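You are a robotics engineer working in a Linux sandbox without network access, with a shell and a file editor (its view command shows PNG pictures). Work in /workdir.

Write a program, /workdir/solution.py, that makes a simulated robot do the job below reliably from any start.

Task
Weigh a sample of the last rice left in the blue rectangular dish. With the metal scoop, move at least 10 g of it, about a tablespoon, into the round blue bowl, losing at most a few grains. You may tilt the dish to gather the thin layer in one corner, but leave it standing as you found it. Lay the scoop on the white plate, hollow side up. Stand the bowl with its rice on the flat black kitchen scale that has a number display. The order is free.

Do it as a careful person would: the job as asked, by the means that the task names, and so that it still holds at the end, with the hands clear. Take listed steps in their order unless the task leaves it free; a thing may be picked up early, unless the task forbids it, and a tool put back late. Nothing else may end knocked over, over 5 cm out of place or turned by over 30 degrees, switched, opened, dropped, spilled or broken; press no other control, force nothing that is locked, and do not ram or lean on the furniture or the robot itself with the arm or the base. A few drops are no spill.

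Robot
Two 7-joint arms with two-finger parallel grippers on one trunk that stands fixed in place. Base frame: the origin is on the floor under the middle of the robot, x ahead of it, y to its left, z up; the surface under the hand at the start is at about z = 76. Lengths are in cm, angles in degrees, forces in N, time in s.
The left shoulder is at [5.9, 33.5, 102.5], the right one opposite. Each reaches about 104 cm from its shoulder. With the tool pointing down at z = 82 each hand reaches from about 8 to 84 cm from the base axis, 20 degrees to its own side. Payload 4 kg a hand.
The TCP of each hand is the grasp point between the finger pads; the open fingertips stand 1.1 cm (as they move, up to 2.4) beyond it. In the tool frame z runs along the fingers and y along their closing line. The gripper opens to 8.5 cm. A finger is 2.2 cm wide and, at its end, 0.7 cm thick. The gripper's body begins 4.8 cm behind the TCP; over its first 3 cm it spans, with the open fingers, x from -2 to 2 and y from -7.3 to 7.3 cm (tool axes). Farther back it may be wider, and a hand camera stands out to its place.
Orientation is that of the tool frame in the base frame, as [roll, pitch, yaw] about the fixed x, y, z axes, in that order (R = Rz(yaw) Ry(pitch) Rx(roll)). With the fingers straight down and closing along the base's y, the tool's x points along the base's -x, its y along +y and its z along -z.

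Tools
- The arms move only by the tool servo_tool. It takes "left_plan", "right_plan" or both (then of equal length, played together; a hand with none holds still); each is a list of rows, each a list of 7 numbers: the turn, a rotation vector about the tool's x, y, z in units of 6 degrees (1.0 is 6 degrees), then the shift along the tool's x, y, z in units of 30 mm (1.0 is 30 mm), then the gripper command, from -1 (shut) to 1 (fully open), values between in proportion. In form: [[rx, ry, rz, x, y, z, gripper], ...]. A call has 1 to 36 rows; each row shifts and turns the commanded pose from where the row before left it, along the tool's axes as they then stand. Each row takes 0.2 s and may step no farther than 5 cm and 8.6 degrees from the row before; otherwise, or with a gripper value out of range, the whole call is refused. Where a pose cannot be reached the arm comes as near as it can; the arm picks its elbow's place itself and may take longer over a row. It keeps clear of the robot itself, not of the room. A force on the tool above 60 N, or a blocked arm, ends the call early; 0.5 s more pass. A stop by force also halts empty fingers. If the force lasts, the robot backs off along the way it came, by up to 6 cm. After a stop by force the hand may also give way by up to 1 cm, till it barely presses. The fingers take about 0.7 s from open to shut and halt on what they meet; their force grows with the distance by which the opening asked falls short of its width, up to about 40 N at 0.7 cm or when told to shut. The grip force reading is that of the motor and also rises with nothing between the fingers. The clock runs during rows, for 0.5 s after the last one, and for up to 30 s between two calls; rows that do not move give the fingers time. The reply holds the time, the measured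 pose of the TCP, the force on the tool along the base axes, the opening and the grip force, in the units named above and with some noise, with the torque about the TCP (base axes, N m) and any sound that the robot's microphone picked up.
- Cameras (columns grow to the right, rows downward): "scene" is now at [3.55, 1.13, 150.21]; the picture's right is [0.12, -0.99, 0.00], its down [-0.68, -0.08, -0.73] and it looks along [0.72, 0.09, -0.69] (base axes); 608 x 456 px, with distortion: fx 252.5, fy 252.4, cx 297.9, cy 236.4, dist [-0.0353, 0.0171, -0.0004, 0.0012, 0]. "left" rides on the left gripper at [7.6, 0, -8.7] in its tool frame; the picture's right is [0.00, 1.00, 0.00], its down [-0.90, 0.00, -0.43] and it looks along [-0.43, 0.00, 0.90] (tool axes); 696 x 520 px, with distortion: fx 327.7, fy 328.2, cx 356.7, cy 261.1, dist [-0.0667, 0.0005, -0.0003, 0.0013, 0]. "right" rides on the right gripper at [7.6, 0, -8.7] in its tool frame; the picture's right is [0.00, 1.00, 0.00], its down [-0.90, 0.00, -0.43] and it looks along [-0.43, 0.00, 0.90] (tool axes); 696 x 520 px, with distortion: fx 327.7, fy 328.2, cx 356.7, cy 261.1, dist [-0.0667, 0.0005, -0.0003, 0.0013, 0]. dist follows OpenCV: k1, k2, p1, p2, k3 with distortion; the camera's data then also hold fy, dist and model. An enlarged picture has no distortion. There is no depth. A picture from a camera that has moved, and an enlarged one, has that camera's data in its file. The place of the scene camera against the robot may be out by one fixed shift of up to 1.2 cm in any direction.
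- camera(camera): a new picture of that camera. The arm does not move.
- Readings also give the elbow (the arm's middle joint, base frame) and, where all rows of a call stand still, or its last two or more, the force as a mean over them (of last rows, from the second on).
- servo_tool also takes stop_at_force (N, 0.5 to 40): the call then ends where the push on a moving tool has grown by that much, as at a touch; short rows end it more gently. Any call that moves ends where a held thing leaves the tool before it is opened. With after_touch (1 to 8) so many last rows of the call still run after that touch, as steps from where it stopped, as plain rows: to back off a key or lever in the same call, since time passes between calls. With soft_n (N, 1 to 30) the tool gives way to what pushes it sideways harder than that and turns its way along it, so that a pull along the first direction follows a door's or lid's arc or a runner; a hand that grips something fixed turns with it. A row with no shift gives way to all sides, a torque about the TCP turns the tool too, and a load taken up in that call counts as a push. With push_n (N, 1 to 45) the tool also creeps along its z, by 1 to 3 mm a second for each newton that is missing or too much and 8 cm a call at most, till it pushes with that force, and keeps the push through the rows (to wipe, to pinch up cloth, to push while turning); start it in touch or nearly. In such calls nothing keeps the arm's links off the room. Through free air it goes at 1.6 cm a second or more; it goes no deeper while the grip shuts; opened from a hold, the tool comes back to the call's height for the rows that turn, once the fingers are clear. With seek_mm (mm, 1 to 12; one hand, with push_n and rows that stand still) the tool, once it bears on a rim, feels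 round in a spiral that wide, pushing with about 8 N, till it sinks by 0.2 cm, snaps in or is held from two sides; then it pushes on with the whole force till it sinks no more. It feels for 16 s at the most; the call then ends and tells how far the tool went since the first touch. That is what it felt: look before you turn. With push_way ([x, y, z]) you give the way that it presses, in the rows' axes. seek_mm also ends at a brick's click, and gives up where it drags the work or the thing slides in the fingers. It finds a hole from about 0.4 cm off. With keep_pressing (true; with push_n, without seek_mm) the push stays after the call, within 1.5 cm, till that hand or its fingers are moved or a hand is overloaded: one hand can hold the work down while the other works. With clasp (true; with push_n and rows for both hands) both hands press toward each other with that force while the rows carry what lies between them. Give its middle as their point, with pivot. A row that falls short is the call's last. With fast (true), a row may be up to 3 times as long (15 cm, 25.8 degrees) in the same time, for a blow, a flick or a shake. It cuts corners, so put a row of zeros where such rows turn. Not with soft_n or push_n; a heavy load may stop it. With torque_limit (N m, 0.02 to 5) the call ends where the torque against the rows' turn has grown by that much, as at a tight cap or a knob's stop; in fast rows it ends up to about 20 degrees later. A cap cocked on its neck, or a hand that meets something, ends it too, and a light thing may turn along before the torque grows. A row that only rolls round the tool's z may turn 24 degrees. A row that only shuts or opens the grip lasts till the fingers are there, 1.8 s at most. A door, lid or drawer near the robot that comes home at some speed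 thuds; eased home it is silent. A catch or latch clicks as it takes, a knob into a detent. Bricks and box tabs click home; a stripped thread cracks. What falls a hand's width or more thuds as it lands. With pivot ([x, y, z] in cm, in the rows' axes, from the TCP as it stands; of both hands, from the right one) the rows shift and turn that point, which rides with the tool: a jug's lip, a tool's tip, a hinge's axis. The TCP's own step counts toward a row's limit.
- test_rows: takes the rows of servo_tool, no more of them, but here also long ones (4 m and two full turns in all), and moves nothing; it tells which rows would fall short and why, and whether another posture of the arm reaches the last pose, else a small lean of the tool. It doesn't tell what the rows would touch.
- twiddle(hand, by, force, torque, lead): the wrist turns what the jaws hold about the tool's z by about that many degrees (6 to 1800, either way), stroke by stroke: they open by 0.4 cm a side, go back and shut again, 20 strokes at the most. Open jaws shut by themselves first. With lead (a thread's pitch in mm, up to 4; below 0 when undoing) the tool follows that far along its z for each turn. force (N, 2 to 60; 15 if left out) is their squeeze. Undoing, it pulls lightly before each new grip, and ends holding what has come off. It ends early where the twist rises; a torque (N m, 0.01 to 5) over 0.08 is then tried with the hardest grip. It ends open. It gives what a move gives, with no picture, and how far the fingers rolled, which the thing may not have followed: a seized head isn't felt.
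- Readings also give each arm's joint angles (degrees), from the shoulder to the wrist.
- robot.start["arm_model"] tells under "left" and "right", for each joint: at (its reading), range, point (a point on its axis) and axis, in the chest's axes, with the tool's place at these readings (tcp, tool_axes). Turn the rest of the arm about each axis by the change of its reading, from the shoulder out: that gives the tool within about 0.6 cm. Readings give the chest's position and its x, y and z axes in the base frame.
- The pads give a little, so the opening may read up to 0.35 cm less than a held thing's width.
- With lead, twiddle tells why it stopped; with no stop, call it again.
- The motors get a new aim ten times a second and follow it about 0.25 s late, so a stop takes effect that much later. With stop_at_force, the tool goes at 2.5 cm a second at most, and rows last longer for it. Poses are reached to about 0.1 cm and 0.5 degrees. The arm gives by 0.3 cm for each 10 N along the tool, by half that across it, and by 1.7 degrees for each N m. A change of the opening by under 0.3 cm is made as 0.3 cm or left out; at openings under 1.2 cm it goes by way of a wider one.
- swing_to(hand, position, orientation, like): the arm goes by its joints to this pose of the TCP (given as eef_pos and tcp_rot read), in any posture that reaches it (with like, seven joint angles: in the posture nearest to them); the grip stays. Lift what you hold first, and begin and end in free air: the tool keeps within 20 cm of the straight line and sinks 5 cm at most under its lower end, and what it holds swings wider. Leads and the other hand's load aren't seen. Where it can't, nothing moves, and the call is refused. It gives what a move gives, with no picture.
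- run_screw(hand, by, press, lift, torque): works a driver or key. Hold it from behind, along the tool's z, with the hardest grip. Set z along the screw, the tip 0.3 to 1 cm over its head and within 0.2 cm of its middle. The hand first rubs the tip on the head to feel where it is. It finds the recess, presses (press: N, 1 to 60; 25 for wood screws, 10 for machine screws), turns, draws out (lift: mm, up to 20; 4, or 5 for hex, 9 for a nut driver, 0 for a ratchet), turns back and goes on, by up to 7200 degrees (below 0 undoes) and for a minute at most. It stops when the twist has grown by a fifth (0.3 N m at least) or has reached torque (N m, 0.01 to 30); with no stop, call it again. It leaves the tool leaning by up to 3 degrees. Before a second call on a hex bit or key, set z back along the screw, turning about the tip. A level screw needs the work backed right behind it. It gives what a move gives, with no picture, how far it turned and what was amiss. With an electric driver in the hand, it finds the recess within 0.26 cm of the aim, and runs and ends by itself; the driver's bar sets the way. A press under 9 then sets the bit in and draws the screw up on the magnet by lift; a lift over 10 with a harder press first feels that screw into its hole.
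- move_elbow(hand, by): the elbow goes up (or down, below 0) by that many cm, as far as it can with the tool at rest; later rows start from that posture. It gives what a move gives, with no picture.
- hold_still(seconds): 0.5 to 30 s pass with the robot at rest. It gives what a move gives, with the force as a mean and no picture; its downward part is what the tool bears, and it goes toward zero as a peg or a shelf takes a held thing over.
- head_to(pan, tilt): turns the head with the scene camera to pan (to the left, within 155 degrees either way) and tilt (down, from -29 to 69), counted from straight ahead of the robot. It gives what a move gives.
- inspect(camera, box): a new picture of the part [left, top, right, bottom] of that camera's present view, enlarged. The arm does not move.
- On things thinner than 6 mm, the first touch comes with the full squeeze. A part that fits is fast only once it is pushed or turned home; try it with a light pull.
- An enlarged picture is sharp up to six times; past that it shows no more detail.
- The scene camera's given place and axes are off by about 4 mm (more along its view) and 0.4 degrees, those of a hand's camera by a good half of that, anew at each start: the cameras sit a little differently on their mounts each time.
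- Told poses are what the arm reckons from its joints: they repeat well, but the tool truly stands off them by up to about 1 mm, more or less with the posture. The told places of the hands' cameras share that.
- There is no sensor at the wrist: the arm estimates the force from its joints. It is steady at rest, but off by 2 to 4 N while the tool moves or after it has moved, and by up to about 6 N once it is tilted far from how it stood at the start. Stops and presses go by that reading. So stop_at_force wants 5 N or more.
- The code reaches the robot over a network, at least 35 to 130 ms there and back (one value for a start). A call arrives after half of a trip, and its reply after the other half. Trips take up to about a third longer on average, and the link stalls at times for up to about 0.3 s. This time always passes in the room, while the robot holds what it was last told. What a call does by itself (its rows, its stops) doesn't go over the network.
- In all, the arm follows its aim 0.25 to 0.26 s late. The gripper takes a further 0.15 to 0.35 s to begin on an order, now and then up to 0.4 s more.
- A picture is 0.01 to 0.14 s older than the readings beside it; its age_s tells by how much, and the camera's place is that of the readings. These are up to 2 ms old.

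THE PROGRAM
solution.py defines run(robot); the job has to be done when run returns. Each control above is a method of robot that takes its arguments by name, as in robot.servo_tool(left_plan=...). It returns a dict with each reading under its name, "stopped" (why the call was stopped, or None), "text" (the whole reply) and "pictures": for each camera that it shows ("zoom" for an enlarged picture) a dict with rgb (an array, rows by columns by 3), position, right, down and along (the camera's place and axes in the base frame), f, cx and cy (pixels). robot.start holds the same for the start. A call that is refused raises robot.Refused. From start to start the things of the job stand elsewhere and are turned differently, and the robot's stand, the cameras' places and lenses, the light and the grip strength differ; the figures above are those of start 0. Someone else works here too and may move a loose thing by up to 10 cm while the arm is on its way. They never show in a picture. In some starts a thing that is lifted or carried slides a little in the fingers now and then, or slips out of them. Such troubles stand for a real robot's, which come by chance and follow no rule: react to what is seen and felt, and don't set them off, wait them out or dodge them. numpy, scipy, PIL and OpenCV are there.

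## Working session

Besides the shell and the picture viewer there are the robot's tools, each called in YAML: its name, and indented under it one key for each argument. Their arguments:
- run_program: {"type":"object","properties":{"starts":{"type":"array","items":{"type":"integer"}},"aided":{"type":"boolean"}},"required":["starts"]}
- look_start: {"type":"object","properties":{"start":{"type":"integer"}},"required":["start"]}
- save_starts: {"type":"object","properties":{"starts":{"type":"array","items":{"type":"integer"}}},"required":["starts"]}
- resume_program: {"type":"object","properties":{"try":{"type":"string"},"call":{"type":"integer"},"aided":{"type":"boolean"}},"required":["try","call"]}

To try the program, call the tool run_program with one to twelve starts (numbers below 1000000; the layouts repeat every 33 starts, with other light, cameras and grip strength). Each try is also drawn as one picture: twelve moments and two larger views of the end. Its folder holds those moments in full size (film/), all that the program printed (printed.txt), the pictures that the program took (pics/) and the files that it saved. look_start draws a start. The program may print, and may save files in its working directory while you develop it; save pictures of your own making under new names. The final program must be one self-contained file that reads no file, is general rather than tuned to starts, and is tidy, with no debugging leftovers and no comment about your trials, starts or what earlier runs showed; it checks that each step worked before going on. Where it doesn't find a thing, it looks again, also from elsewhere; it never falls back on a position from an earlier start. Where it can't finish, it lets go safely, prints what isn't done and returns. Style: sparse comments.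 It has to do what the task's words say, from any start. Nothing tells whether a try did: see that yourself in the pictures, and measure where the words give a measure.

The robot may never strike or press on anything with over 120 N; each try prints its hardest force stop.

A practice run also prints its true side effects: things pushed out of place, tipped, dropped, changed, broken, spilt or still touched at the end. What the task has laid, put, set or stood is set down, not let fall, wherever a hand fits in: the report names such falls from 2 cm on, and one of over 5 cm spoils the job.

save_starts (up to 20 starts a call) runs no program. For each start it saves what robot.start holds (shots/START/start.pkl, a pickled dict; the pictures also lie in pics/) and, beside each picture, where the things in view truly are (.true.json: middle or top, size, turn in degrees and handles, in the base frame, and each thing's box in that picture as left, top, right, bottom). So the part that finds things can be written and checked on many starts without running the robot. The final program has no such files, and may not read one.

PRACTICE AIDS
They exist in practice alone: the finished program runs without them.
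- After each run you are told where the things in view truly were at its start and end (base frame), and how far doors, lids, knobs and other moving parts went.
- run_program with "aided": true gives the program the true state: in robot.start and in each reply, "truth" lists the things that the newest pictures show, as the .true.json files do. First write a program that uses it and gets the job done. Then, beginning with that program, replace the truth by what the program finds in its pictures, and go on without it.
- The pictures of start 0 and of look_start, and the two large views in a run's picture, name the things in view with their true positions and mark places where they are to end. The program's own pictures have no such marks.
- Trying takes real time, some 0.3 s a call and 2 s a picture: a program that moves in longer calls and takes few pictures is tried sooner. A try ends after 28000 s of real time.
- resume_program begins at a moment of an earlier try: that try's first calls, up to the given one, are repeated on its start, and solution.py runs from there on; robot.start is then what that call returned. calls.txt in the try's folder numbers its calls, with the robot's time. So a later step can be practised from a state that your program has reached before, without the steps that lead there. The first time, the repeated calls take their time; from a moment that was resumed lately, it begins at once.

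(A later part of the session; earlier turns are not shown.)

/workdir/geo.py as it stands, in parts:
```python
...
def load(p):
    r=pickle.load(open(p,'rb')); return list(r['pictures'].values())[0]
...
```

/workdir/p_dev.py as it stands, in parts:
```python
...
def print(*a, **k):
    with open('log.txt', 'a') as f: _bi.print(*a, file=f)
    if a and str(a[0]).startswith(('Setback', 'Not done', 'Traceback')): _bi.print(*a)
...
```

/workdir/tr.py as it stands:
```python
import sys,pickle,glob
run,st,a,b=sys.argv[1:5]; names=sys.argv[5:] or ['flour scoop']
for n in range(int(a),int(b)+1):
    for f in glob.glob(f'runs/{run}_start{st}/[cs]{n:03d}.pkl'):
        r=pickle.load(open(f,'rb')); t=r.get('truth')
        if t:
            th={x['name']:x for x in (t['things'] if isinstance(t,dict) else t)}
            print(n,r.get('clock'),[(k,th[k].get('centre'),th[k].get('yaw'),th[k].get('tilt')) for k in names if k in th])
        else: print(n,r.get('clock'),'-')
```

```bash
cd /workdir && cat p_head.py p_move.py
```

```text
"""Scoop a sample of rice from the dish into the bowl, lay the scoop on the plate, stand the bowl on the scale.

Units are cm and degrees; poses are 4x4 matrices in the base frame.
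"""
from collections import namedtuple
from contextlib import suppress

import cv2
import numpy as np
from numpy.linalg import inv, norm
from scipy.interpolate import CubicSpline
from scipy.optimize import least_squares
from scipy.spatial.transform import Rotation

TABLE = 76.0
UP = np.array([0.0, 0.0, 1.0])


# ---------------------------------------------------------------- geometry

def turn(axis, degrees):
    T = np.eye(4)
    i = "xyz".index(axis)
    j, k = (i + 1) % 3, (i + 2) % 3
    T[j, j] = T[k, k] = np.cos(np.radians(degrees))
    T[k, j] = np.sin(np.radians(degrees))
    T[j, k] = -T[k, j]
    return T


def shift(x, y, z):
    T = np.eye(4)
    T[:3, 3] = x, y, z
    return T


def frame_of(origin, axes):
    T = shift(*origin)
    T[:3, :3] = np.transpose(axes)
    return T


def motion(v):
    T = shift(*v[:3])
    T[:3, :3] = Rotation.from_rotvec(np.radians(v[3:])).as_matrix()
    return T


def apply(T, points):
    return np.asarray(points, float) @ T[:3, :3].T + T[:3, 3]


def standing(x, y, yaw=0.0):
    return shift(x, y, TABLE) @ turn("z", yaw)


def yaw_of(T):
    return np.degrees(np.arctan2(T[1, 0], T[0, 0]))


def level(T):
    return standing(*T[:2, 3], yaw_of(T))


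def wrap(degrees):
    return (degrees + 180) % 360 - 180


def apart(A, B):
    """Distance and angle between two poses."""
    cos = (np.trace(A[:3, :3].T @ B[:3, :3]) - 1) / 2
    return norm(A[:3, 3] - B[:3, 3]), np.degrees(np.arccos(np.clip(cos, -1, 1)))


def resample(points, step):
    points = np.asarray(points, float)
    s = np.r_[0, np.cumsum(norm(np.diff(points, axis=0), axis=1))]
    at = np.linspace(0, s[-1], max(3, int(s[-1] / step) + 1))
    return np.stack([np.interp(at, s, c) for c in points.T], 1)


def rounded_box(half_x, half_y, radius, z, step=0.7):
    corners = []
    for k, (sx, sy) in enumerate([(1, 1), (-1, 1), (-1, -1), (1, -1)]):
        a = np.radians(90 * k + np.linspace(0, 90, 12))
        corners.append(np.c_[sx * (half_x - radius) + radius * np.cos(a),
                             sy * (half_y - radius) + radius * np.sin(a), np.full(12, z)])
    return resample(np.vstack(corners + [corners[0][:1]]), step)


def ring(radius, z):
    return rounded_box(radius, radius, radius, z, 0.5)


# ---------------------------------------------------------------- moving

DOWN = turn("y", 180)
SHOULDER = {"left": np.array([5.9, 33.5, 102.5]), "right": np.array([5.9, -33.5, 102.5])}
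WRIST = np.array([0.0, 0.0, -31.0])
NEAREST, FARTHEST = 25.3, 71.0
SHUT = -1.0
HAND_SHAPE = np.vstack([box_corners((-1.1, 1.1), (-3.3, 3.3), (2.1, 0)), box_corners((-1.9, 1.9), (-4.6, 4.6), [-3]),
                        box_corners((-2, 2), (-6.6, 6.6), (-5.5, -8)), box_corners((-4, 4), (-3, 3), (-12, -16)),
                        box_corners([9.5], (-2.5, 2.5), [-9])])


class Setback(Exception):
    """A step did not work out."""


class DeadEnd(Setback):
    """Trying the step again would not help."""


def hand_pose(point, yaw, lean=0.0):
    """Fingers down, then leaning toward the camera's side."""
    return shift(*point) @ turn("z", yaw) @ DOWN @ turn("y", lean)


def swing(a, b):
    """The shortest rotation vector that takes direction a to direction b."""
    axis = np.cross(a, b)
    return axis / (norm(axis) + 1e-12) * np.degrees(np.arctan2(norm(axis), np.dot(a, b)))


def difference(A, B):
    """The shift and the rotation vector that lead from A to B, in A's axes."""
    step = inv(A) @ B
    return np.r_[step[:3, 3], Rotation.from_matrix(step[:3, :3]).as_rotvec(degrees=True)]


def wrist_reach(hand, tool):
    return norm((apply(tool, WRIST) - SHOULDER[hand])[:2])


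def lowest(tool):
    return apply(tool, HAND_SHAPE)[:, 2].min()


def within_reach(hand, tool):
    """The pose, drawn toward the shoulder if the arm would be stretched out there."""
    arm = apply(tool, WRIST) - SHOULDER[hand]
    return shift(*min(0, FARTHEST / norm(arm) - 1) * arm[:2], 0) @ tool


def camera_pose(picture):
    return frame_of(picture["position"], [picture["right"], picture["down"], picture["along"]])


class Linkage:
    """An arm's joints, from the model that the robot gives."""

    def __init__(self, start, hand):
        model = start["arm_model"][hand]
        self.chest = frame_of(start["chest position"], start["chest axes"])
        self.tool = frame_of(model["tcp"], model["tool_axes"])
        self.at, self.points, self.axes = (np.array(model[key], float) for key in ("at", "point", "axis"))
        self.limits = np.transpose(model["range"])

    def forward(self, angles):
        turns = Rotation.from_rotvec(self.axes * (angles - self.at)[:, None], degrees=True).as_matrix()
        T = self.chest
        for R, point in zip(turns, self.points):
            T = T @ frame_of(point - R @ point, R.T)
        return T @ self.tool

    def easy_posture(self, pose):
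        """Joint angles for the pose with the elbow up and the forearm hardly twisted, and how far they miss it."""
        def misfit(angles):
            return np.r_[difference(self.forward(angles), pose) * [1, 1, 1, 0.5, 0.5, 0.5],
                         0.004 * angles[2], 0.007 * angles[4]]

        best = min((least_squares(misfit, [0, 40, 0, 90, 0, 50, roll], bounds=self.limits, max_nfev=40)
                    for roll in (-80, 80)), key=lambda result: result.cost)
        return best.x, norm(best.fun[:6])


class Arms:
    """Leads the hands through poses and takes their pictures."""

    def __init__(self, robot):
        self.robot = robot
        self.reading = robot.start
        self.fingers = {hand: 1.0 for hand in SHOULDER}
        self.linkage = {hand: Linkage(robot.start, hand) for hand in SHOULDER}
        self.mount = {hand: inv(self.pose(hand)) @ camera_pose(robot.start["pictures"][hand]) for hand in SHOULDER}

    def pose(self, hand):
        turned = Rotation.from_euler("xyz", self.reading[hand + "_tcp_rot"], degrees=True)
        return frame_of(self.reading[hand + "_eef_pos"], turned.as_matrix().T)

    def opening(self, hand):
        return self.reading[hand + "_opening"]

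    def can_reach(self, hand, *poses):
        return all(self.linkage[hand].easy_posture(pose)[1] < 0.1 for pose in poses)

    def route(self, hand, targets, cm=4.8, degrees=8.4, about=(0, 0, 0), by_joints=False):
        """Poses through the targets, with the tool point `about` going in straight lines.

        With by_joints the hand turns on the first leg as it would if the joints went straight to an
        easy posture, which keeps the wrist from flipping over and running into its limits.
        """
        def attitude(share):
            if by_joints:
                return self.linkage[hand].forward(now + share * (easy - now))
            return start @ motion(share * difference(start, target))

        if by_joints:
            now = np.array(self.reading[hand + "_joint angles"])
            easy, miss = self.linkage[hand].easy_posture(targets[0])
            by_joints = miss < 0.5
        steps = [self.pose(hand)]
        for target in targets:
            start = steps[-1]
            a, b = apply(start, about), apply(target, about)
            count, excess = 0, 2
            while excess > 1:
                count = int(count * min(excess, 2)) + 1
                leg = [frame_of(a + share * (b - a), attitude(share)[:3, :3].T) @ inv(shift(*about))
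                       for share in np.arange(1, count) / count] + [target]
                if by_joints:
                    floor = min(lowest(start), lowest(target), TABLE + 14)
                    leg = [shift(0, 0, max(0, floor - lowest(pose))) @ pose for pose in leg]
                excess = np.max([np.divide(apart(p, q), (cm, degrees)) for p, q in zip([start] + leg, leg)])
                if by_joints:
                    excess = max(excess, np.abs(easy - now).max() / (12 * count))
            steps += leg
            by_joints = False
        return steps

    def rows(self, hand, steps, count):
        moves = [difference(a, b) for a, b in zip(steps, steps[1:])] + [np.zeros(6)] * (count + 1 - len(steps))
        return [[float(v) for v in (*move[3:] / 6, *move[:3] / 3, self.fingers[hand])] for move in moves]

    def play(self, routes, **options):
        """Run the routes together; True if they ended at a touch that was asked for."""
        count = max(len(steps) for steps in routes.values()) - 1
        plans = {hand + "_plan": self.rows(hand, steps, count) for hand, steps in routes.items()}
        for first in range(0, count, 36):
            try:
                self.reading = self.robot.servo_tool(**{k: v[first:first + 36] for k, v in plans.items()}, **options)
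            except self.robot.Refused as refusal:
                raise Setback(f"a move was refused ({refusal})")
            if self.reading["stopped"]:
                if "stop_at_force" in options:
                    return True
                raise Setback(f"a move was stopped ({self.reading['stopped']})")
            for hand, steps in routes.items():
                cm, degrees = apart(self.pose(hand), steps[:first + 37][-1])
                if cm > 1.5 or degrees > 5:
                    raise Setback("a pose was out of reach")
        return False

    def move(self, hand, *targets, cm=4.8, degrees=8.4, about=(0, 0, 0), by_joints=False, **options):
        return self.play({hand: self.route(hand, targets, cm, degrees, about, by_joints)}, **options)

    def unwind(self, hand, pose):
        """Take an empty hand to the pose in the easy posture, whatever posture the arm is in."""
        angles = Rotation.from_matrix(pose[:3, :3]).as_euler("xyz", degrees=True)
        try:
            self.reading = self.robot.swing_to(hand=hand, position=pose[:3, 3].tolist(), orientation=angles.tolist(),
                                               like=self.linkage[hand].easy_posture(pose)[0].tolist())
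        except self.robot.Refused:
            self.move(hand, pose)

    def set_fingers(self, hand, command):
        self.fingers[hand] = command
        self.reading = self.robot.servo_tool(**{hand + "_plan": [[0, 0, 0, 0, 0, 0, command]]})
        return self.opening(hand)

    def look(self, hand):
        picture = self.robot.camera(camera=hand)["pictures"][hand]
        view = View(picture)
        view.tool = camera_pose(picture) @ inv(self.mount[hand])
        hide_fingers(view, view.tool, self.opening(hand))
        return view

    def enlarge(self, hand, point, radius):
        """A close view of what lies within that radius of the point."""
        lens = self.robot.start["pictures"][hand]
        size = np.array(np.shape(lens["rgb"])[1::-1])
        *across, depth = apply(inv(self.pose(hand) @ self.mount[hand]), point)
        half = size * min(0.5, radius * lens["f"] / depth / size[1])
        middle = np.clip(np.array(across) * lens["f"] / depth + (lens["cx"], lens["cy"]), half, size - half)
        box = [int(v) for v in (*middle - half, *middle + half)]
        return View(self.robot.inspect(camera=hand, box=box)["pictures"]["zoom"])

    def aim(self, hand, eye, point, yaw):
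        """The pose with the camera at eye and the point in the part of the picture above the fingers."""
        upright = hand_pose((0, 0, 0), yaw)
        lean = swing(apply(upright, (-0.17, 0, 1)), np.subtract(point, eye))
        return motion([*eye, *lean]) @ upright @ inv(shift(*self.mount[hand][:3, 3]))

    def overlook(self, hand, x, y, yaw):
        offset = np.array([x, y]) - SHOULDER[hand][:2]
        eye = np.r_[SHOULDER[hand][:2] + offset * min(1, 47 / norm(offset)), TABLE + 44]
        return self.aim(hand, eye, (x, y, TABLE), yaw)
```

```bash
cd /workdir && sed -n 88,112p runs/029_start261/log.txt | cut -c1-220; python3 tr.py 029 261 38 52 'flour scoop' 'side plate'; sed -n 104,128p runs/029_start249/log.txt | cut -c1-220; cat p_things.py
```

```text
    find bowl 1.00 seen 1.00 [ 62.81 -23.02] 0 ('err', array([-0.09, -0.12]), 88.0, 0)
    spot bowl True [ 62.81 -23.02]
    grain 47.8
#42 t=87.3  left rows=10 [62.5, 49.2, 89.28] F [0.6, -0.3, 2.1] op 2.12 26.3 [-64, 47, -42, 109, -74, 15, 130] 
#43 look_past_scoop {'camera': 'left'}
    held 0.90 [ 0.02  0.03 -0.03] [ 0.6 -0.1 -0.2] lip [78.11 42.99 86.53] ('err', array([ 0.03, -0.17, -0.05]), array([ 0.02, -0.14, -0.01]), [67.8, 47.4, 88.8])
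    grain 0.5
    find plate 0.75 seen 0.42 [70.12 46.17] 0 ('err', array([-0.18,  0.07]), 177.0, 0)
    spot plate True [70.12 46.17]
#44 t=90.1  left rows=4 [62.39, 49.39, 81.45] F [-0.5, 0.8, 0.8] op 2.12 26.3 [-75, 73, -64, 109, -71, -10, 146] 
#45 t=92.5  left rows=5 [62.51, 49.39, 79.41] F [-2.5, -0.1, 6.1] op 2.08 25.9 [-75, 77, -65, 109, -65, -13, 144] 
#46 t=93.8 put_scoop_down/set_fingers left rows=1 [62.48, 49.37, 79.31] F [-2.7, -2.1, 4.1] op 4.88 0.0 [-75, 77, -65, 109, -67, -12, 145] 
#47 t=95.4  left rows=5 [62.45, 49.31, 91.46] F [-1.1, -0.3, 3.3] op 4.88 0.2 [-64, 43, -41, 108, -69, 17, 123] 
#48 t=98.2  left rows=10 [53.61, 51.32, 110.8] F [0.8, -2.2, 0.7] op 4.88 0.2 [-46, 18, -24, 78, -5, 70, 108] 
#49 view_from_above {'camera': 'left'}
    find scoop 0.90 seen 1.00 [67.53 47.8 ] -30 ('err', array([ 0.03, -0.4 ]), 152.0, 12)
    find scoop 0.93 seen 1.00 [67.74 48.28] -28 ('err', array([0.24, 0.08]), 152.0, 12)
    find scoop 0.88 seen 1.00 [65.68 48.09] -27 ('err', array([-1.82, -0.11]), 152.0, 12)
    find scoop 0.77 seen 1.00 [65.2  48.06] -20 ('err', array([-2.3 , -0.14]), 152.0, 12)
    find scoop 0.86 seen 1.00 [67.44 47.69] -36 ('err', array([-0.06, -0.51]), 152.0, 12)
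    find scoop 0.88 seen 1.00 [65.38 47.82] -25 ('err', array([-2.12, -0.38]), 152.0, 12)
    spot scoop True [65.35 48.54]
    find plate 0.88 seen 0.78 [69.81 46.74] 0 ('err', array([-0.09,  0.04]), 169.0, 0)
    spot plate True [69.88 46.71]
#50 t=104.5  right rows=3 [56.58, -30.12, 110.58] F [-0.8, -0.2, -0.7] op 4.92 0.0 [-1, 19, 4, 74, -13, 77, 119] 
38 None [('flour scoop', [60.9, -15.2, 92.2], 103.0, 132), ('side plate', [70.3, 46.1, 77.0], 177.0, 0)]
39 81.6 [('flour scoop', [61.4, -14.7, 94.8], 99.0, 25), ('side plate', [70.3, 46.1, 77.0], 177.0, 0)]
40 84.4 [('flour scoop', [63.1, 15.9, 94.2], 89.0, 23), ('side plate', [70.3, 46.1, 77.0], 177.0, 0)]
41 None [('flour scoop', [63.1, 15.9, 94.3], 89.0, 23), ('side plate', [70.3, 46.1, 77.0], 177.0, 0)]
42 87.3 [('flour scoop', [67.8, 47.4, 88.8], 160.0, 1), ('side plate', [70.3, 46.1, 77.0], 177.0, 0)]
43 None [('flour scoop', [67.8, 47.4, 88.8], 160.0, 1), ('side plate', [70.3, 46.1, 77.0], 177.0, 0)]
44 90.1 [('flour scoop', [67.7, 47.6, 81.0], 160.0, 0), ('side plate', [70.3, 46.1, 77.0], 177.0, 0)]
45 92.5 [('flour scoop', [67.8, 47.6, 79.1], 160.0, 1), ('side plate', [70.3, 46.1, 77.0], 177.0, 0)]
46 93.8 [('flour scoop', [67.4, 48.2, 78.9], 151.0, 16), ('side plate', [69.9, 46.7, 77.0], 169.0, 0)]
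47 95.4 [('flour scoop', [67.5, 48.2, 78.9], 152.0, 12), ('side plate', [69.9, 46.7, 77.0], 169.0, 0)]
48 98.2 [('flour scoop', [67.5, 48.2, 78.9], 152.0, 12), ('side plate', [69.9, 46.7, 77.0], 169.0, 0)]
49 None [('flour scoop', [67.5, 48.2, 78.9], 152.0, 12), ('side plate', [69.9, 46.7, 77.0], 169.0, 0)]
50 104.5 [('flour scoop', [67.5, 48.2, 78.9], 152.0, 12), ('side plate', [69.9, 46.7, 77.0], 169.0, 0)]
51 None [('flour scoop', [67.5, 48.2, 78.9], 152.0, 12), ('side plate', [69.9, 46.7, 77.0], 169.0, 0)]
52 106.8 [('flour scoop', [67.5, 48.2, 78.9], 152.0, 12), ('side plate', [69.9, 46.7, 77.0], 169.0, 0)]
    find bowl 1.00 seen 1.00 [ 55.8  -14.21] 0 ('err', array([ 0.1 , -0.01]), 17.0, 0)
    spot bowl True [ 55.8  -14.21]
    grain 46.5
#54 t=121.4  left rows=11 [50.36, 56.85, 89.84] F [-0.5, -0.8, -1.9] op 1.96 40.8 [-43, 38, 19, 115, -82, 66, 123] 
#55 look_past_scoop {'camera': 'left'}
    held 0.98 [-0.01  0.03  0.01] [ 0.2  0.1 -0.3] lip [66.66 53.32 86.95] ('err', array([ 0.49, -0.27, -0.16]), array([ 0.49, -0.15, -0.04]), [55.3, 56.0, 89.3])
    grain 0.1
    find plate 0.67 seen 0.35 [58.29 54.85] 0 ('err', array([ 0.19, -0.05]), 60.0, 0)
    spot plate True [58.44 54.82]
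#56 t=123.3  left rows=5 [50.66, 56.92, 81.82] F [-1.4, 0.3, -0.9] op 1.96 40.4 [-45, 49, 17, 115, -90, 65, 135] 
#57 t=124.9  left rows=5 [50.67, 56.88, 79.95] F [-1.3, 0.7, 1.9] op 1.96 40.9 [-45, 52, 16, 114, -91, 65, 137] 
#58 t=126.3 put_scoop_down/set_fingers left rows=1 [50.7, 56.83, 79.9] F [-0.5, -0.9, 2.1] op 4.88 0.2 [-45, 52, 16, 114, -91, 65, 136] 
#59 t=128.0  left rows=5 [50.65, 56.89, 91.82] F [-2.4, 0.6, -1.1] op 4.91 0.1 [-43, 35, 19, 114, -80, 66, 118] 
#60 t=131.3  left rows=13 [48.74, 59.81, 110.39] F [0.3, 0.4, -0.1] op 4.91 0.0 [-26, 24, 21, 66, -19, 89, 126] 
#61 view_from_above {'camera': 'left'}
    find scoop 0.75 seen 1.00 [55.5  55.61] -15 ('err', array([ 0.1 , -0.79]), 168.0, 5)
    find scoop 0.78 seen 1.00 [55.22 56.16] -12 ('err', array([-0.18, -0.24]), 168.0, 5)
    find scoop 0.85 seen 1.00 [54.21 55.53] -9 ('err', array([-1.19, -0.87]), 168.0, 5)
    find scoop 0.78 seen 1.00 [53.93 55.31] -7 ('err', array([-1.47, -1.09]), 168.0, 5)
    find scoop 0.80 seen 1.00 [55.93 55.89] -11 ('err', array([ 0.53, -0.51]), 168.0, 5)
    find scoop 0.82 seen 1.00 [55.82 55.62] -13 ('err', array([ 0.42, -0.78]), 168.0, 5)
    spot scoop True [51.92 55.43]
    find plate 0.88 seen 0.79 [57.87 55.2 ] 0 ('err', array([-0.03, -0.  ]), 57.0, 0)
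    spot plate True [57.89 55.17]
#62 t=138.4  right rows=4 [53.28, -21.65, 110.15] F [-0.6, -2.8, 1.6] op 4.91 0.0 [8, 18, 3, 74, -12, 80, 107] 
# ---------------------------------------------------------------- the things

# curves(eye) gives the outlines as seen from that point, each with the sign of the step in `channel`
# from its left to its right side (0: either). `contrast` is the step that counts as a full edge, `rough`
# the outline's error, `rests` the poses in which the thing lies on the table and `slack` how far they may
# be off. `tones` lists sets of points that have to look white (True) or dark (False), and possible(pose)
# rules out poses that the thing cannot have.
Thing = namedtuple("Thing", "name curves channel contrast rough height yaws enough slack tones rests possible",
                   defaults=[(1, 1, 0, 0, 0, 5), [], [np.eye(4)], lambda pose: True])

DISH_RIM = rounded_box(10.15, 8.62, 3.1, 6.0)
DISH_EAR = resample([(10.8, -5.1, 5.8), (12.3, -4.2, 5.8), (12.85, -3.4, 5.8), (13.0, -2.5, 5.8),
                     (13.0, 2.5, 5.8), (12.85, 3.4, 5.8), (12.3, 4.2, 5.8), (10.8, 5.1, 5.8)], 0.7)
DISH_CURVES = [(DISH_RIM, 1), (DISH_EAR, -1), (DISH_EAR * [-1, -1, 1], -1)]
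BOWL_CURVES = [(ring(7.3, 6.8), 1)]
RIM = shift(-7.1, 0, 5.7)
PLATE_CURVES = [(ring(9.9, 2.0), -1)]
PLATE_TONES = [(np.vstack([ring(radius, 1.5) for radius in (4, 6, 8)]), True), (ring(13, 0), True)]
SCALE_CURVES = [(rounded_box(11.0, 8.5, 2.0, 1.8), 1), (rounded_box(1.2, 3.0, 0.1, 1.8, 0.5) + [-8.6, 0, 0], -1)]
HALF_BAR = np.array([(5.5, 11.9, 8.5), (2.0, 11.8, 8.5), (0.5, 11.1, 8.5), (-0.7, 9.7, 8.5), (-1.1, 7.9, 8.5)])
BAR_CURVES = [(resample(np.r_[HALF_BAR, (HALF_BAR * [1, -1, 1])[::-1]], 0.6), 1),
              (resample([(1.1, -7.5, 8.5), (1.1, 7.5, 8.5)], 0.9), 1)]
BAR_TONES = [(np.vstack([resample([(1.5, y, 8.5), (5, y, 8.5)], 0.5) for y in (-10.6, 10.6)]), False)]

# Scoop frame: origin under the back plate, x toward the lip, z out of the hollow.
LIP = np.array([13.4, 0.0, 0.0])
PINCH = shift(-2.4, 0, 2.1)
HINGE = np.array([-4.5, 0.0, 2.3])
LYING = [shift(0, 0, 0.03) @ turn("x", roll) for roll in (-10, 10)]
HALF_RIM = np.array([(13.35, 0, 0.14), (13.27, 0.8, 0.31), (13.02, 1.5, 0.59), (12.9, 2.1, 0.99), (12.2, 2.83, 1.46),
                     (11, 3.52, 2.11), (9.5, 3.71, 2.74), (8, 3.77, 3.16), (6, 3.76, 3.35), (3, 3.7, 3.35),
                     (0, 3.51, 3.37)])
SCOOP_RIM = resample(CubicSpline(np.arange(21), np.r_[(HALF_RIM * [1, -1, 1])[::-1], HALF_RIM[1:]],
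                                 bc_type="natural")(np.linspace(0, 20, 81)), 0.5)
SCOOP_BACK = resample([(0.1, 3.2, 3.37), (0.1, -3.2, 3.37)], 0.4)
HANDLE_X = np.linspace(-0.8, -7.7, 15)
HANDLE_AXIS = np.c_[HANDLE_X, 0 * HANDLE_X, 1.88 - 0.09 * HANDLE_X]
HANDLE_RADIUS = np.interp(-HANDLE_X, [0, 1, 2.5, 4, 5.5, 7, 8], [0.99, 0.79, 0.81, 0.97, 1.09, 1.11, 1.0])[:, None]


def scoop_curves(eye):
    side = np.cross([1, 0, -0.09], HANDLE_AXIS - eye)
    side /= norm(side, axis=1)[:, None]
    back = np.cross(HANDLE_AXIS[-1] - eye, side[-1])
    back *= -np.sign(back[0]) / norm(back)
    a = np.radians(np.linspace(-60, 60, 5))[:, None]
    end = HANDLE_AXIS[-1] + HANDLE_RADIUS[-1] * (np.cos(a) * back + np.sin(a) * side[-1])
    return [(SCOOP_RIM, 0), (SCOOP_BACK, 0), (HANDLE_AXIS + side * HANDLE_RADIUS, 0),
            (HANDLE_AXIS - side * HANDLE_RADIUS, 0), (end, 0)]


DISH = Thing("dish", lambda eye: DISH_CURVES, "dark blue", 0.15, 0.15, 6.0, range(0, 180, 4), 0.62)
BOWL = Thing("bowl", lambda eye: BOWL_CURVES, "dark blue", 0.12, 0.2, 6.8, [0], 0.68, (1, 1, 0, 0, 0, 0))
PLATE = Thing("plate", lambda eye: PLATE_CURVES, "crisp", 0.02, 0.2, 2.0, [0], 0.57, (1, 1, 0, 0, 0, 0), PLATE_TONES)
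SCALE = Thing("scale", lambda eye: SCALE_CURVES, "light", 0.35, 0.15, 1.8, range(0, 360, 4), 0.6)
SCOOP = Thing("scoop", scoop_curves, "light", 0.1, 0.06, 2.6, range(0, 360, 4), 0.68, (1, 1, 0, 4, 0, 5),
              [(rounded_box(13.5, 6.5, 5, 1) + [2.5, 0, 0], True)], LYING)
BAR = Thing("sandwich press handle", lambda eye: BAR_CURVES, "light", 0.25, 0.15, 8.5, range(-40, 41, 4), 0.6,
            tones=BAR_TONES)

# How the bowl and the scoop may lie when they do not rest on the bare table.
ASKEW = {
    BOWL.name: [BOWL._replace(height=6.8 + z, rests=[shift(0, 0, z)], slack=(1, 1, 0.7, 8, 8, 0)) for z in (0.6, 1.8)],
    SCOOP.name: [SCOOP._replace(height=2.6 + z, rests=[shift(0, 0, z) @ turn("y", pitch)], slack=(1, 1, 1, 15, 6, 5),
                                tones=[]) for z, pitch in ((0.4, 0), (4.2, 13), (7, 26), (1.8, -20), (5.5, 0))]}
SCOOP_IN_DISH = SCOOP._replace(slack=(1, 1, 0.3, 8, 3, 5), tones=[],
                               rests=[shift(0, 0, 3.7) @ turn("y", 12.5) @ turn("x", roll) for roll in (0, -12, 12)])
```

```bash
cd /workdir && cat > pl.py <<'E'
import sys,pickle,glob,numpy as np
for run in sys.argv[1:]:
  out=[]
  for d in sorted(glob.glob(f'runs/{run}_start*')):
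    seq=[]
    for f in sorted(glob.glob(d+'/[cs][0-9][0-9][0-9].pkl'),key=lambda f:f[-7:]):
        r=pickle.load(open(f,'rb')); t=r.get('truth')
        if t:
            th={x['name']:x for x in (t['things'] if isinstance(t,dict) else t)}
            if 'side plate' in th: seq.append((th['side plate']['centre'][:2],th['side plate'].get('yaw')))
    if seq: out.append((d[-3:],round(float(np.hypot(*np.subtract(seq[0][0],seq[-1][0]))),1),round(seq[-1][1]-seq[0][1])))
  print(run,out)
E
python3 pl.py 024 025 026 029
```

```text
024 [('200', 0.0, 0), ('201', 0.0, 0), ('202', 0.0, 0), ('203', 0.0, 0), ('204', 0.1, -1), ('205', 0.1, 1), ('206', 0.1, 0), ('207', 0.0, 0), ('208', 0.2, -2), ('209', 0.0, 0), ('210', 0.0, 0), ('211', 0.1, -1)]
025 [('212', 0.0, 1), ('213', 0.0, 0), ('214', 0.0, 0), ('215', 0.0, 0), ('216', 0.0, 0), ('217', 0.0, 0), ('218', 0.0, 0), ('219', 0.0, 0), ('220', 0.0, 0), ('221', 0.0, 0), ('222', 0.0, 0), ('223', 0.1, -1)]
026 [('202', 0.0, 0), ('216', 0.0, 0), ('222', 0.0, 0), ('224', 0.0, 0), ('225', 0.0, 0), ('226', 0.0, 0), ('227', 0.0, 0), ('228', 0.0, 0), ('229', 0.2, -2), ('230', 0.0, 0), ('231', 0.0, 0), ('232', 0.2, 0)]
029 [('235', 0.0, 0), ('236', 0.0, 0), ('248', 0.0, 0), ('249', 0.4, -3), ('258', 0.0, 0), ('261', 0.7, -8), ('262', 0.0, 0), ('263', 0.0, 0), ('265', 0.0, 0), ('268', 0.3, -2), ('281', 0.3, -2), ('301', 0.0, 0)]
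```

```bash
cd /workdir && for d in runs/02[4569]_start*; do echo -n "${d:5} "; grep -B1 "put_scoop_down/set_fingers" $d/log.txt | tail -2 | sed -E 's/^#[0-9]+ t=[0-9.]+ [a-z_\/]* left rows=[0-9]+ //; s/\[[-0-9, ]+\] *$//' | cut -c1-70 | tr '\n' '|'; echo; done
```

```text
024_start200 [56.17, 58.94, 79.81] F [-1.5, -1.4, 0.0] op 1.87 44.1 |[56.2, 58.86, 79.68] F [-1.7, -0.9, -1.5] op 4.9 0.1 |
024_start201 [52.52, 49.97, 79.81] F [1.2, 1.4, 0.7] op 1.92 23.4 |[52.54, 49.91, 79.78] F [0.6, 0.6, 1.3] op 4.92 0.0 |
024_start202 [66.69, 40.79, 79.53] F [0.2, -0.3, -2.0] op 1.96 18.5 |[66.68, 40.74, 79.51] F [0.1, 0.4, -1.0] op 4.93 0.1 |
024_start203 [52.97, 57.93, 79.62] F [-1.0, -0.9, -1.7] op 1.84 36.1 |[52.98, 57.93, 79.65] F [-1.1, -0.6, -0.8] op 4.92 0.4 |
024_start204 [57.58, 48.37, 79.87] F [-2.0, -0.6, 0.6] op 1.92 39.4 |[57.59, 48.32, 79.81] F [1.0, -3.0, 0.5] op 4.89 0.1 |
024_start205 [52.62, 56.07, 79.9] F [-1.3, -2.8, 1.1] op 1.89 36.9 |[52.69, 56.01, 79.78] F [0.1, -2.3, -1.2] op 4.87 0.0 |
024_start206 [50.87, 58.89, 79.6] F [-1.6, -0.7, -1.6] op 1.92 26.2 |[50.92, 58.85, 79.64] F [-1.3, -3.3, 0.1] op 4.91 0.1 |
024_start207 [55.17, 52.17, 79.62] F [-3.2, -1.8, 0.3] op 1.89 29.0 |[55.18, 52.16, 79.63] F [-3.7, -1.8, 1.6] op 4.87 0.0 |
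024_start208 [48.79, 51.14, 79.82] F [-1.2, 1.6, 2.6] op 1.95 37.0 |[48.84, 51.0, 79.81] F [0.9, -0.3, 2.8] op 4.91 0.1 |
024_start209 [53.1, 55.66, 79.62] F [-1.8, -1.0, 3.3] op 1.87 31.3 |[53.21, 55.7, 79.62] F [-1.1, -0.6, 1.6] op 4.87 0.1 |
024_start210 [50.75, 55.62, 79.55] F [2.6, -1.1, 1.6] op 2.02 23.4 |[50.75, 55.62, 79.56] F [3.2, -1.3, 2.0] op 4.93 0.1 |
024_start211 [52.48, 58.8, 79.71] F [-1.4, 0.1, 0.0] op 2.24 36.1 |[52.5, 58.76, 79.75] F [0.4, -0.3, 0.4] op 4.91 0.0 |
025_start212 [50.99, 55.7, 79.78] F [-0.8, -0.9, 5.7] op 1.83 43.8 |[50.9, 55.76, 79.58] F [0.8, -0.3, 2.6] op 4.92 0.0 |
025_start213 [52.05, 66.94, 79.71] F [-0.5, 0.1, 2.2] op 1.89 31.6 |[52.04, 66.95, 79.69] F [-0.4, 0.8, 1.4] op 4.87 0.0 |
025_start214 [52.04, 45.35, 79.78] F [-1.7, 0.5, 1.3] op 1.83 25.5 |[52.07, 45.3, 79.73] F [-0.2, -0.9, -0.2] op 4.84 0.0 |
025_start215 [58.84, 48.32, 79.55] F [-1.4, -1.7, -1.9] op 1.92 31.0 |[58.85, 48.32, 79.44] F [-1.0, -2.4, -1.9] op 4.92 0.0 |
025_start216 [51.29, 56.55, 79.86] F [-0.9, 0.8, 3.1] op 1.84 22.0 |[51.39, 56.49, 79.8] F [-0.5, 0.4, 2.6] op 4.9 0.1 |
025_start217 [55.19, 50.66, 80.04] F [0.4, 1.1, 0.0] op 2.0 30.6 |[55.19, 50.65, 79.94] F [2.1, -0.5, 0.1] op 4.89 0.0 |
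025_start218 [56.28, 48.87, 79.79] F [-0.1, 0.8, 2.4] op 1.84 39.6 |[56.29, 48.84, 79.68] F [1.0, 0.2, 0.1] op 4.96 0.1 |
025_start219 [50.44, 61.02, 79.51] F [0.1, -0.3, 1.4] op 2.04 37.3 |[50.44, 61.02, 79.51] F [1.5, -0.7, 1.0] op 4.92 0.0 |
025_start220 [55.89, 59.95, 79.45] F [-0.8, -1.5, 0.8] op 2.04 32.9 |[55.92, 59.93, 79.49] F [0.2, -2.9, -0.4] op 4.88 0.1 |
025_start221 [57.02, 54.99, 79.35] F [0.6, 0.7, 1.0] op 2.05 41.9 |[57.03, 54.97, 79.37] F [1.1, 0.1, 2.2] op 4.93 0.0 |
025_start222 [49.37, 63.45, 80.51] F [-2.5, 1.2, -0.9] op 2.0 21.6 |[49.38, 63.43, 80.4] F [-1.0, 0.6, -0.9] op 4.91 0.1 |
025_start223 [50.83, 55.13, 79.51] F [-2.4, -2.0, 0.5] op 2.04 34.4 |[50.86, 55.09, 79.54] F [-1.3, -3.8, 1.3] op 4.9 0.0 |
026_start202 
026_start216 [51.54, 57.84, 80.07] F [-1.9, -0.2, 5.0] op 1.84 21.5 |[51.56, 57.78, 79.96] F [-1.5, 1.1, 2.8] op 4.93 0.0 |
026_start222 [49.28, 63.49, 80.49] F [-2.5, 2.1, -1.3] op 1.96 22.2 |[49.35, 63.43, 80.4] F [-2.0, 0.7, -1.7] op 4.88 0.0 |
026_start224 [55.37, 55.78, 79.57] F [-1.5, -3.8, 2.2] op 2.05 35.6 |[55.48, 55.77, 79.54] F [-1.3, -4.1, 1.1] op 4.92 0.1 |
026_start225 [58.67, 47.8, 79.79] F [-0.6, 1.5, 1.7] op 1.89 26.4 |[58.69, 47.88, 79.67] F [1.3, 0.8, 0.4] op 4.88 0.0 |
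026_start226 [53.38, 54.47, 79.55] F [-0.1, -1.3, 4.1] op 2.05 31.7 |[53.38, 54.45, 79.53] F [0.5, -1.8, 3.4] op 4.95 0.1 |
026_start227 [51.79, 58.73, 79.54] F [1.0, -0.1, 0.6] op 1.96 19.2 |[51.8, 58.73, 79.55] F [1.8, 0.1, 0.7] op 4.88 0.1 |
026_start228 
026_start229 [49.92, 60.2, 79.78] F [2.6, -1.3, -2.0] op 1.92 34.6 |[49.96, 60.18, 79.83] F [3.4, -1.8, -0.6] op 4.93 0.0 |
026_start230 [51.86, 55.75, 79.41] F [-0.3, -1.7, 1.1] op 2.01 26.3 |[51.86, 55.87, 79.37] F [-0.2, -2.3, 0.5] op 4.87 0.1 |
026_start231 [55.84, 58.33, 79.66] F [-2.4, -1.9, 0.5] op 1.88 27.6 |[56.01, 58.32, 79.57] F [-1.4, -2.0, -0.5] op 4.89 0.1 |
026_start232 [53.85, 57.14, 80.18] F [1.2, -1.4, 4.3] op 1.89 34.4 |[53.84, 57.09, 80.14] F [2.8, -3.4, 1.4] op 4.89 0.1 |
029_start235 [66.59, 39.7, 80.38] F [0.2, -1.6, 3.5] op 1.96 20.4 |[66.6, 39.7, 80.4] F [1.1, -2.3, 3.6] op 4.88 0.0 |
029_start236 [52.8, 59.32, 79.57] F [-0.5, 1.0, 1.4] op 1.99 35.8 |[52.8, 59.3, 79.56] F [1.2, 2.2, 0.9] op 4.87 0.1 |
029_start248 [59.01, 48.34, 79.58] F [0.2, 0.4, -1.9] op 1.96 24.7 |[59.01, 48.34, 79.61] F [0.8, 0.2, -2.0] op 4.89 0.0 |
029_start249 [50.67, 56.88, 79.95] F [-1.3, 0.7, 1.9] op 1.96 40.9 |[50.7, 56.83, 79.9] F [-0.5, -0.9, 2.1] op 4.88 0.2 |
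029_start258 [59.56, 48.97, 79.71] F [1.8, 1.1, -1.2] op 1.87 24.0 |[59.57, 48.97, 79.72] F [0.8, 1.8, -0.4] op 4.88 0.1 |
029_start261 [62.51, 49.39, 79.41] F [-2.5, -0.1, 6.1] op 2.08 25.9 |[62.48, 49.37, 79.31] F [-2.7, -2.1, 4.1] op 4.88 0.0 |
029_start262 [50.21, 61.56, 79.6] F [1.6, 1.1, 0.8] op 1.96 35.3 |[50.18, 61.56, 79.48] F [2.1, 1.2, 0.7] op 4.97 0.1 |
029_start263 [51.57, 55.7, 79.51] F [-0.3, 1.1, 3.7] op 1.98 43.4 |[51.58, 55.73, 79.4] F [0.3, 0.7, 3.2] op 4.86 0.2 |
029_start265 [52.95, 57.42, 79.31] F [-1.6, -1.3, -0.2] op 2.07 30.7 |[52.96, 57.41, 79.34] F [-1.7, -1.3, 0.1] op 4.87 0.0 |
029_start268 [66.17, 38.29, 79.97] F [-0.7, 0.1, -2.1] op 2.03 32.0 |[66.25, 38.26, 80.1] F [0.6, -0.7, 0.0] op 4.88 0.1 |
029_start281 [58.9, 47.18, 79.77] F [3.5, -2.1, 1.6] op 1.95 25.3 |[58.93, 47.13, 79.72] F [4.3, -2.0, 2.7] op 4.85 0.0 |
029_start301 [67.01, 39.6, 79.87] F [0.3, 1.0, -1.3] op 1.91 27.5 |[67.02, 39.61, 79.84] F [1.5, 2.2, 1.2] op 4.93 0.2 |
```

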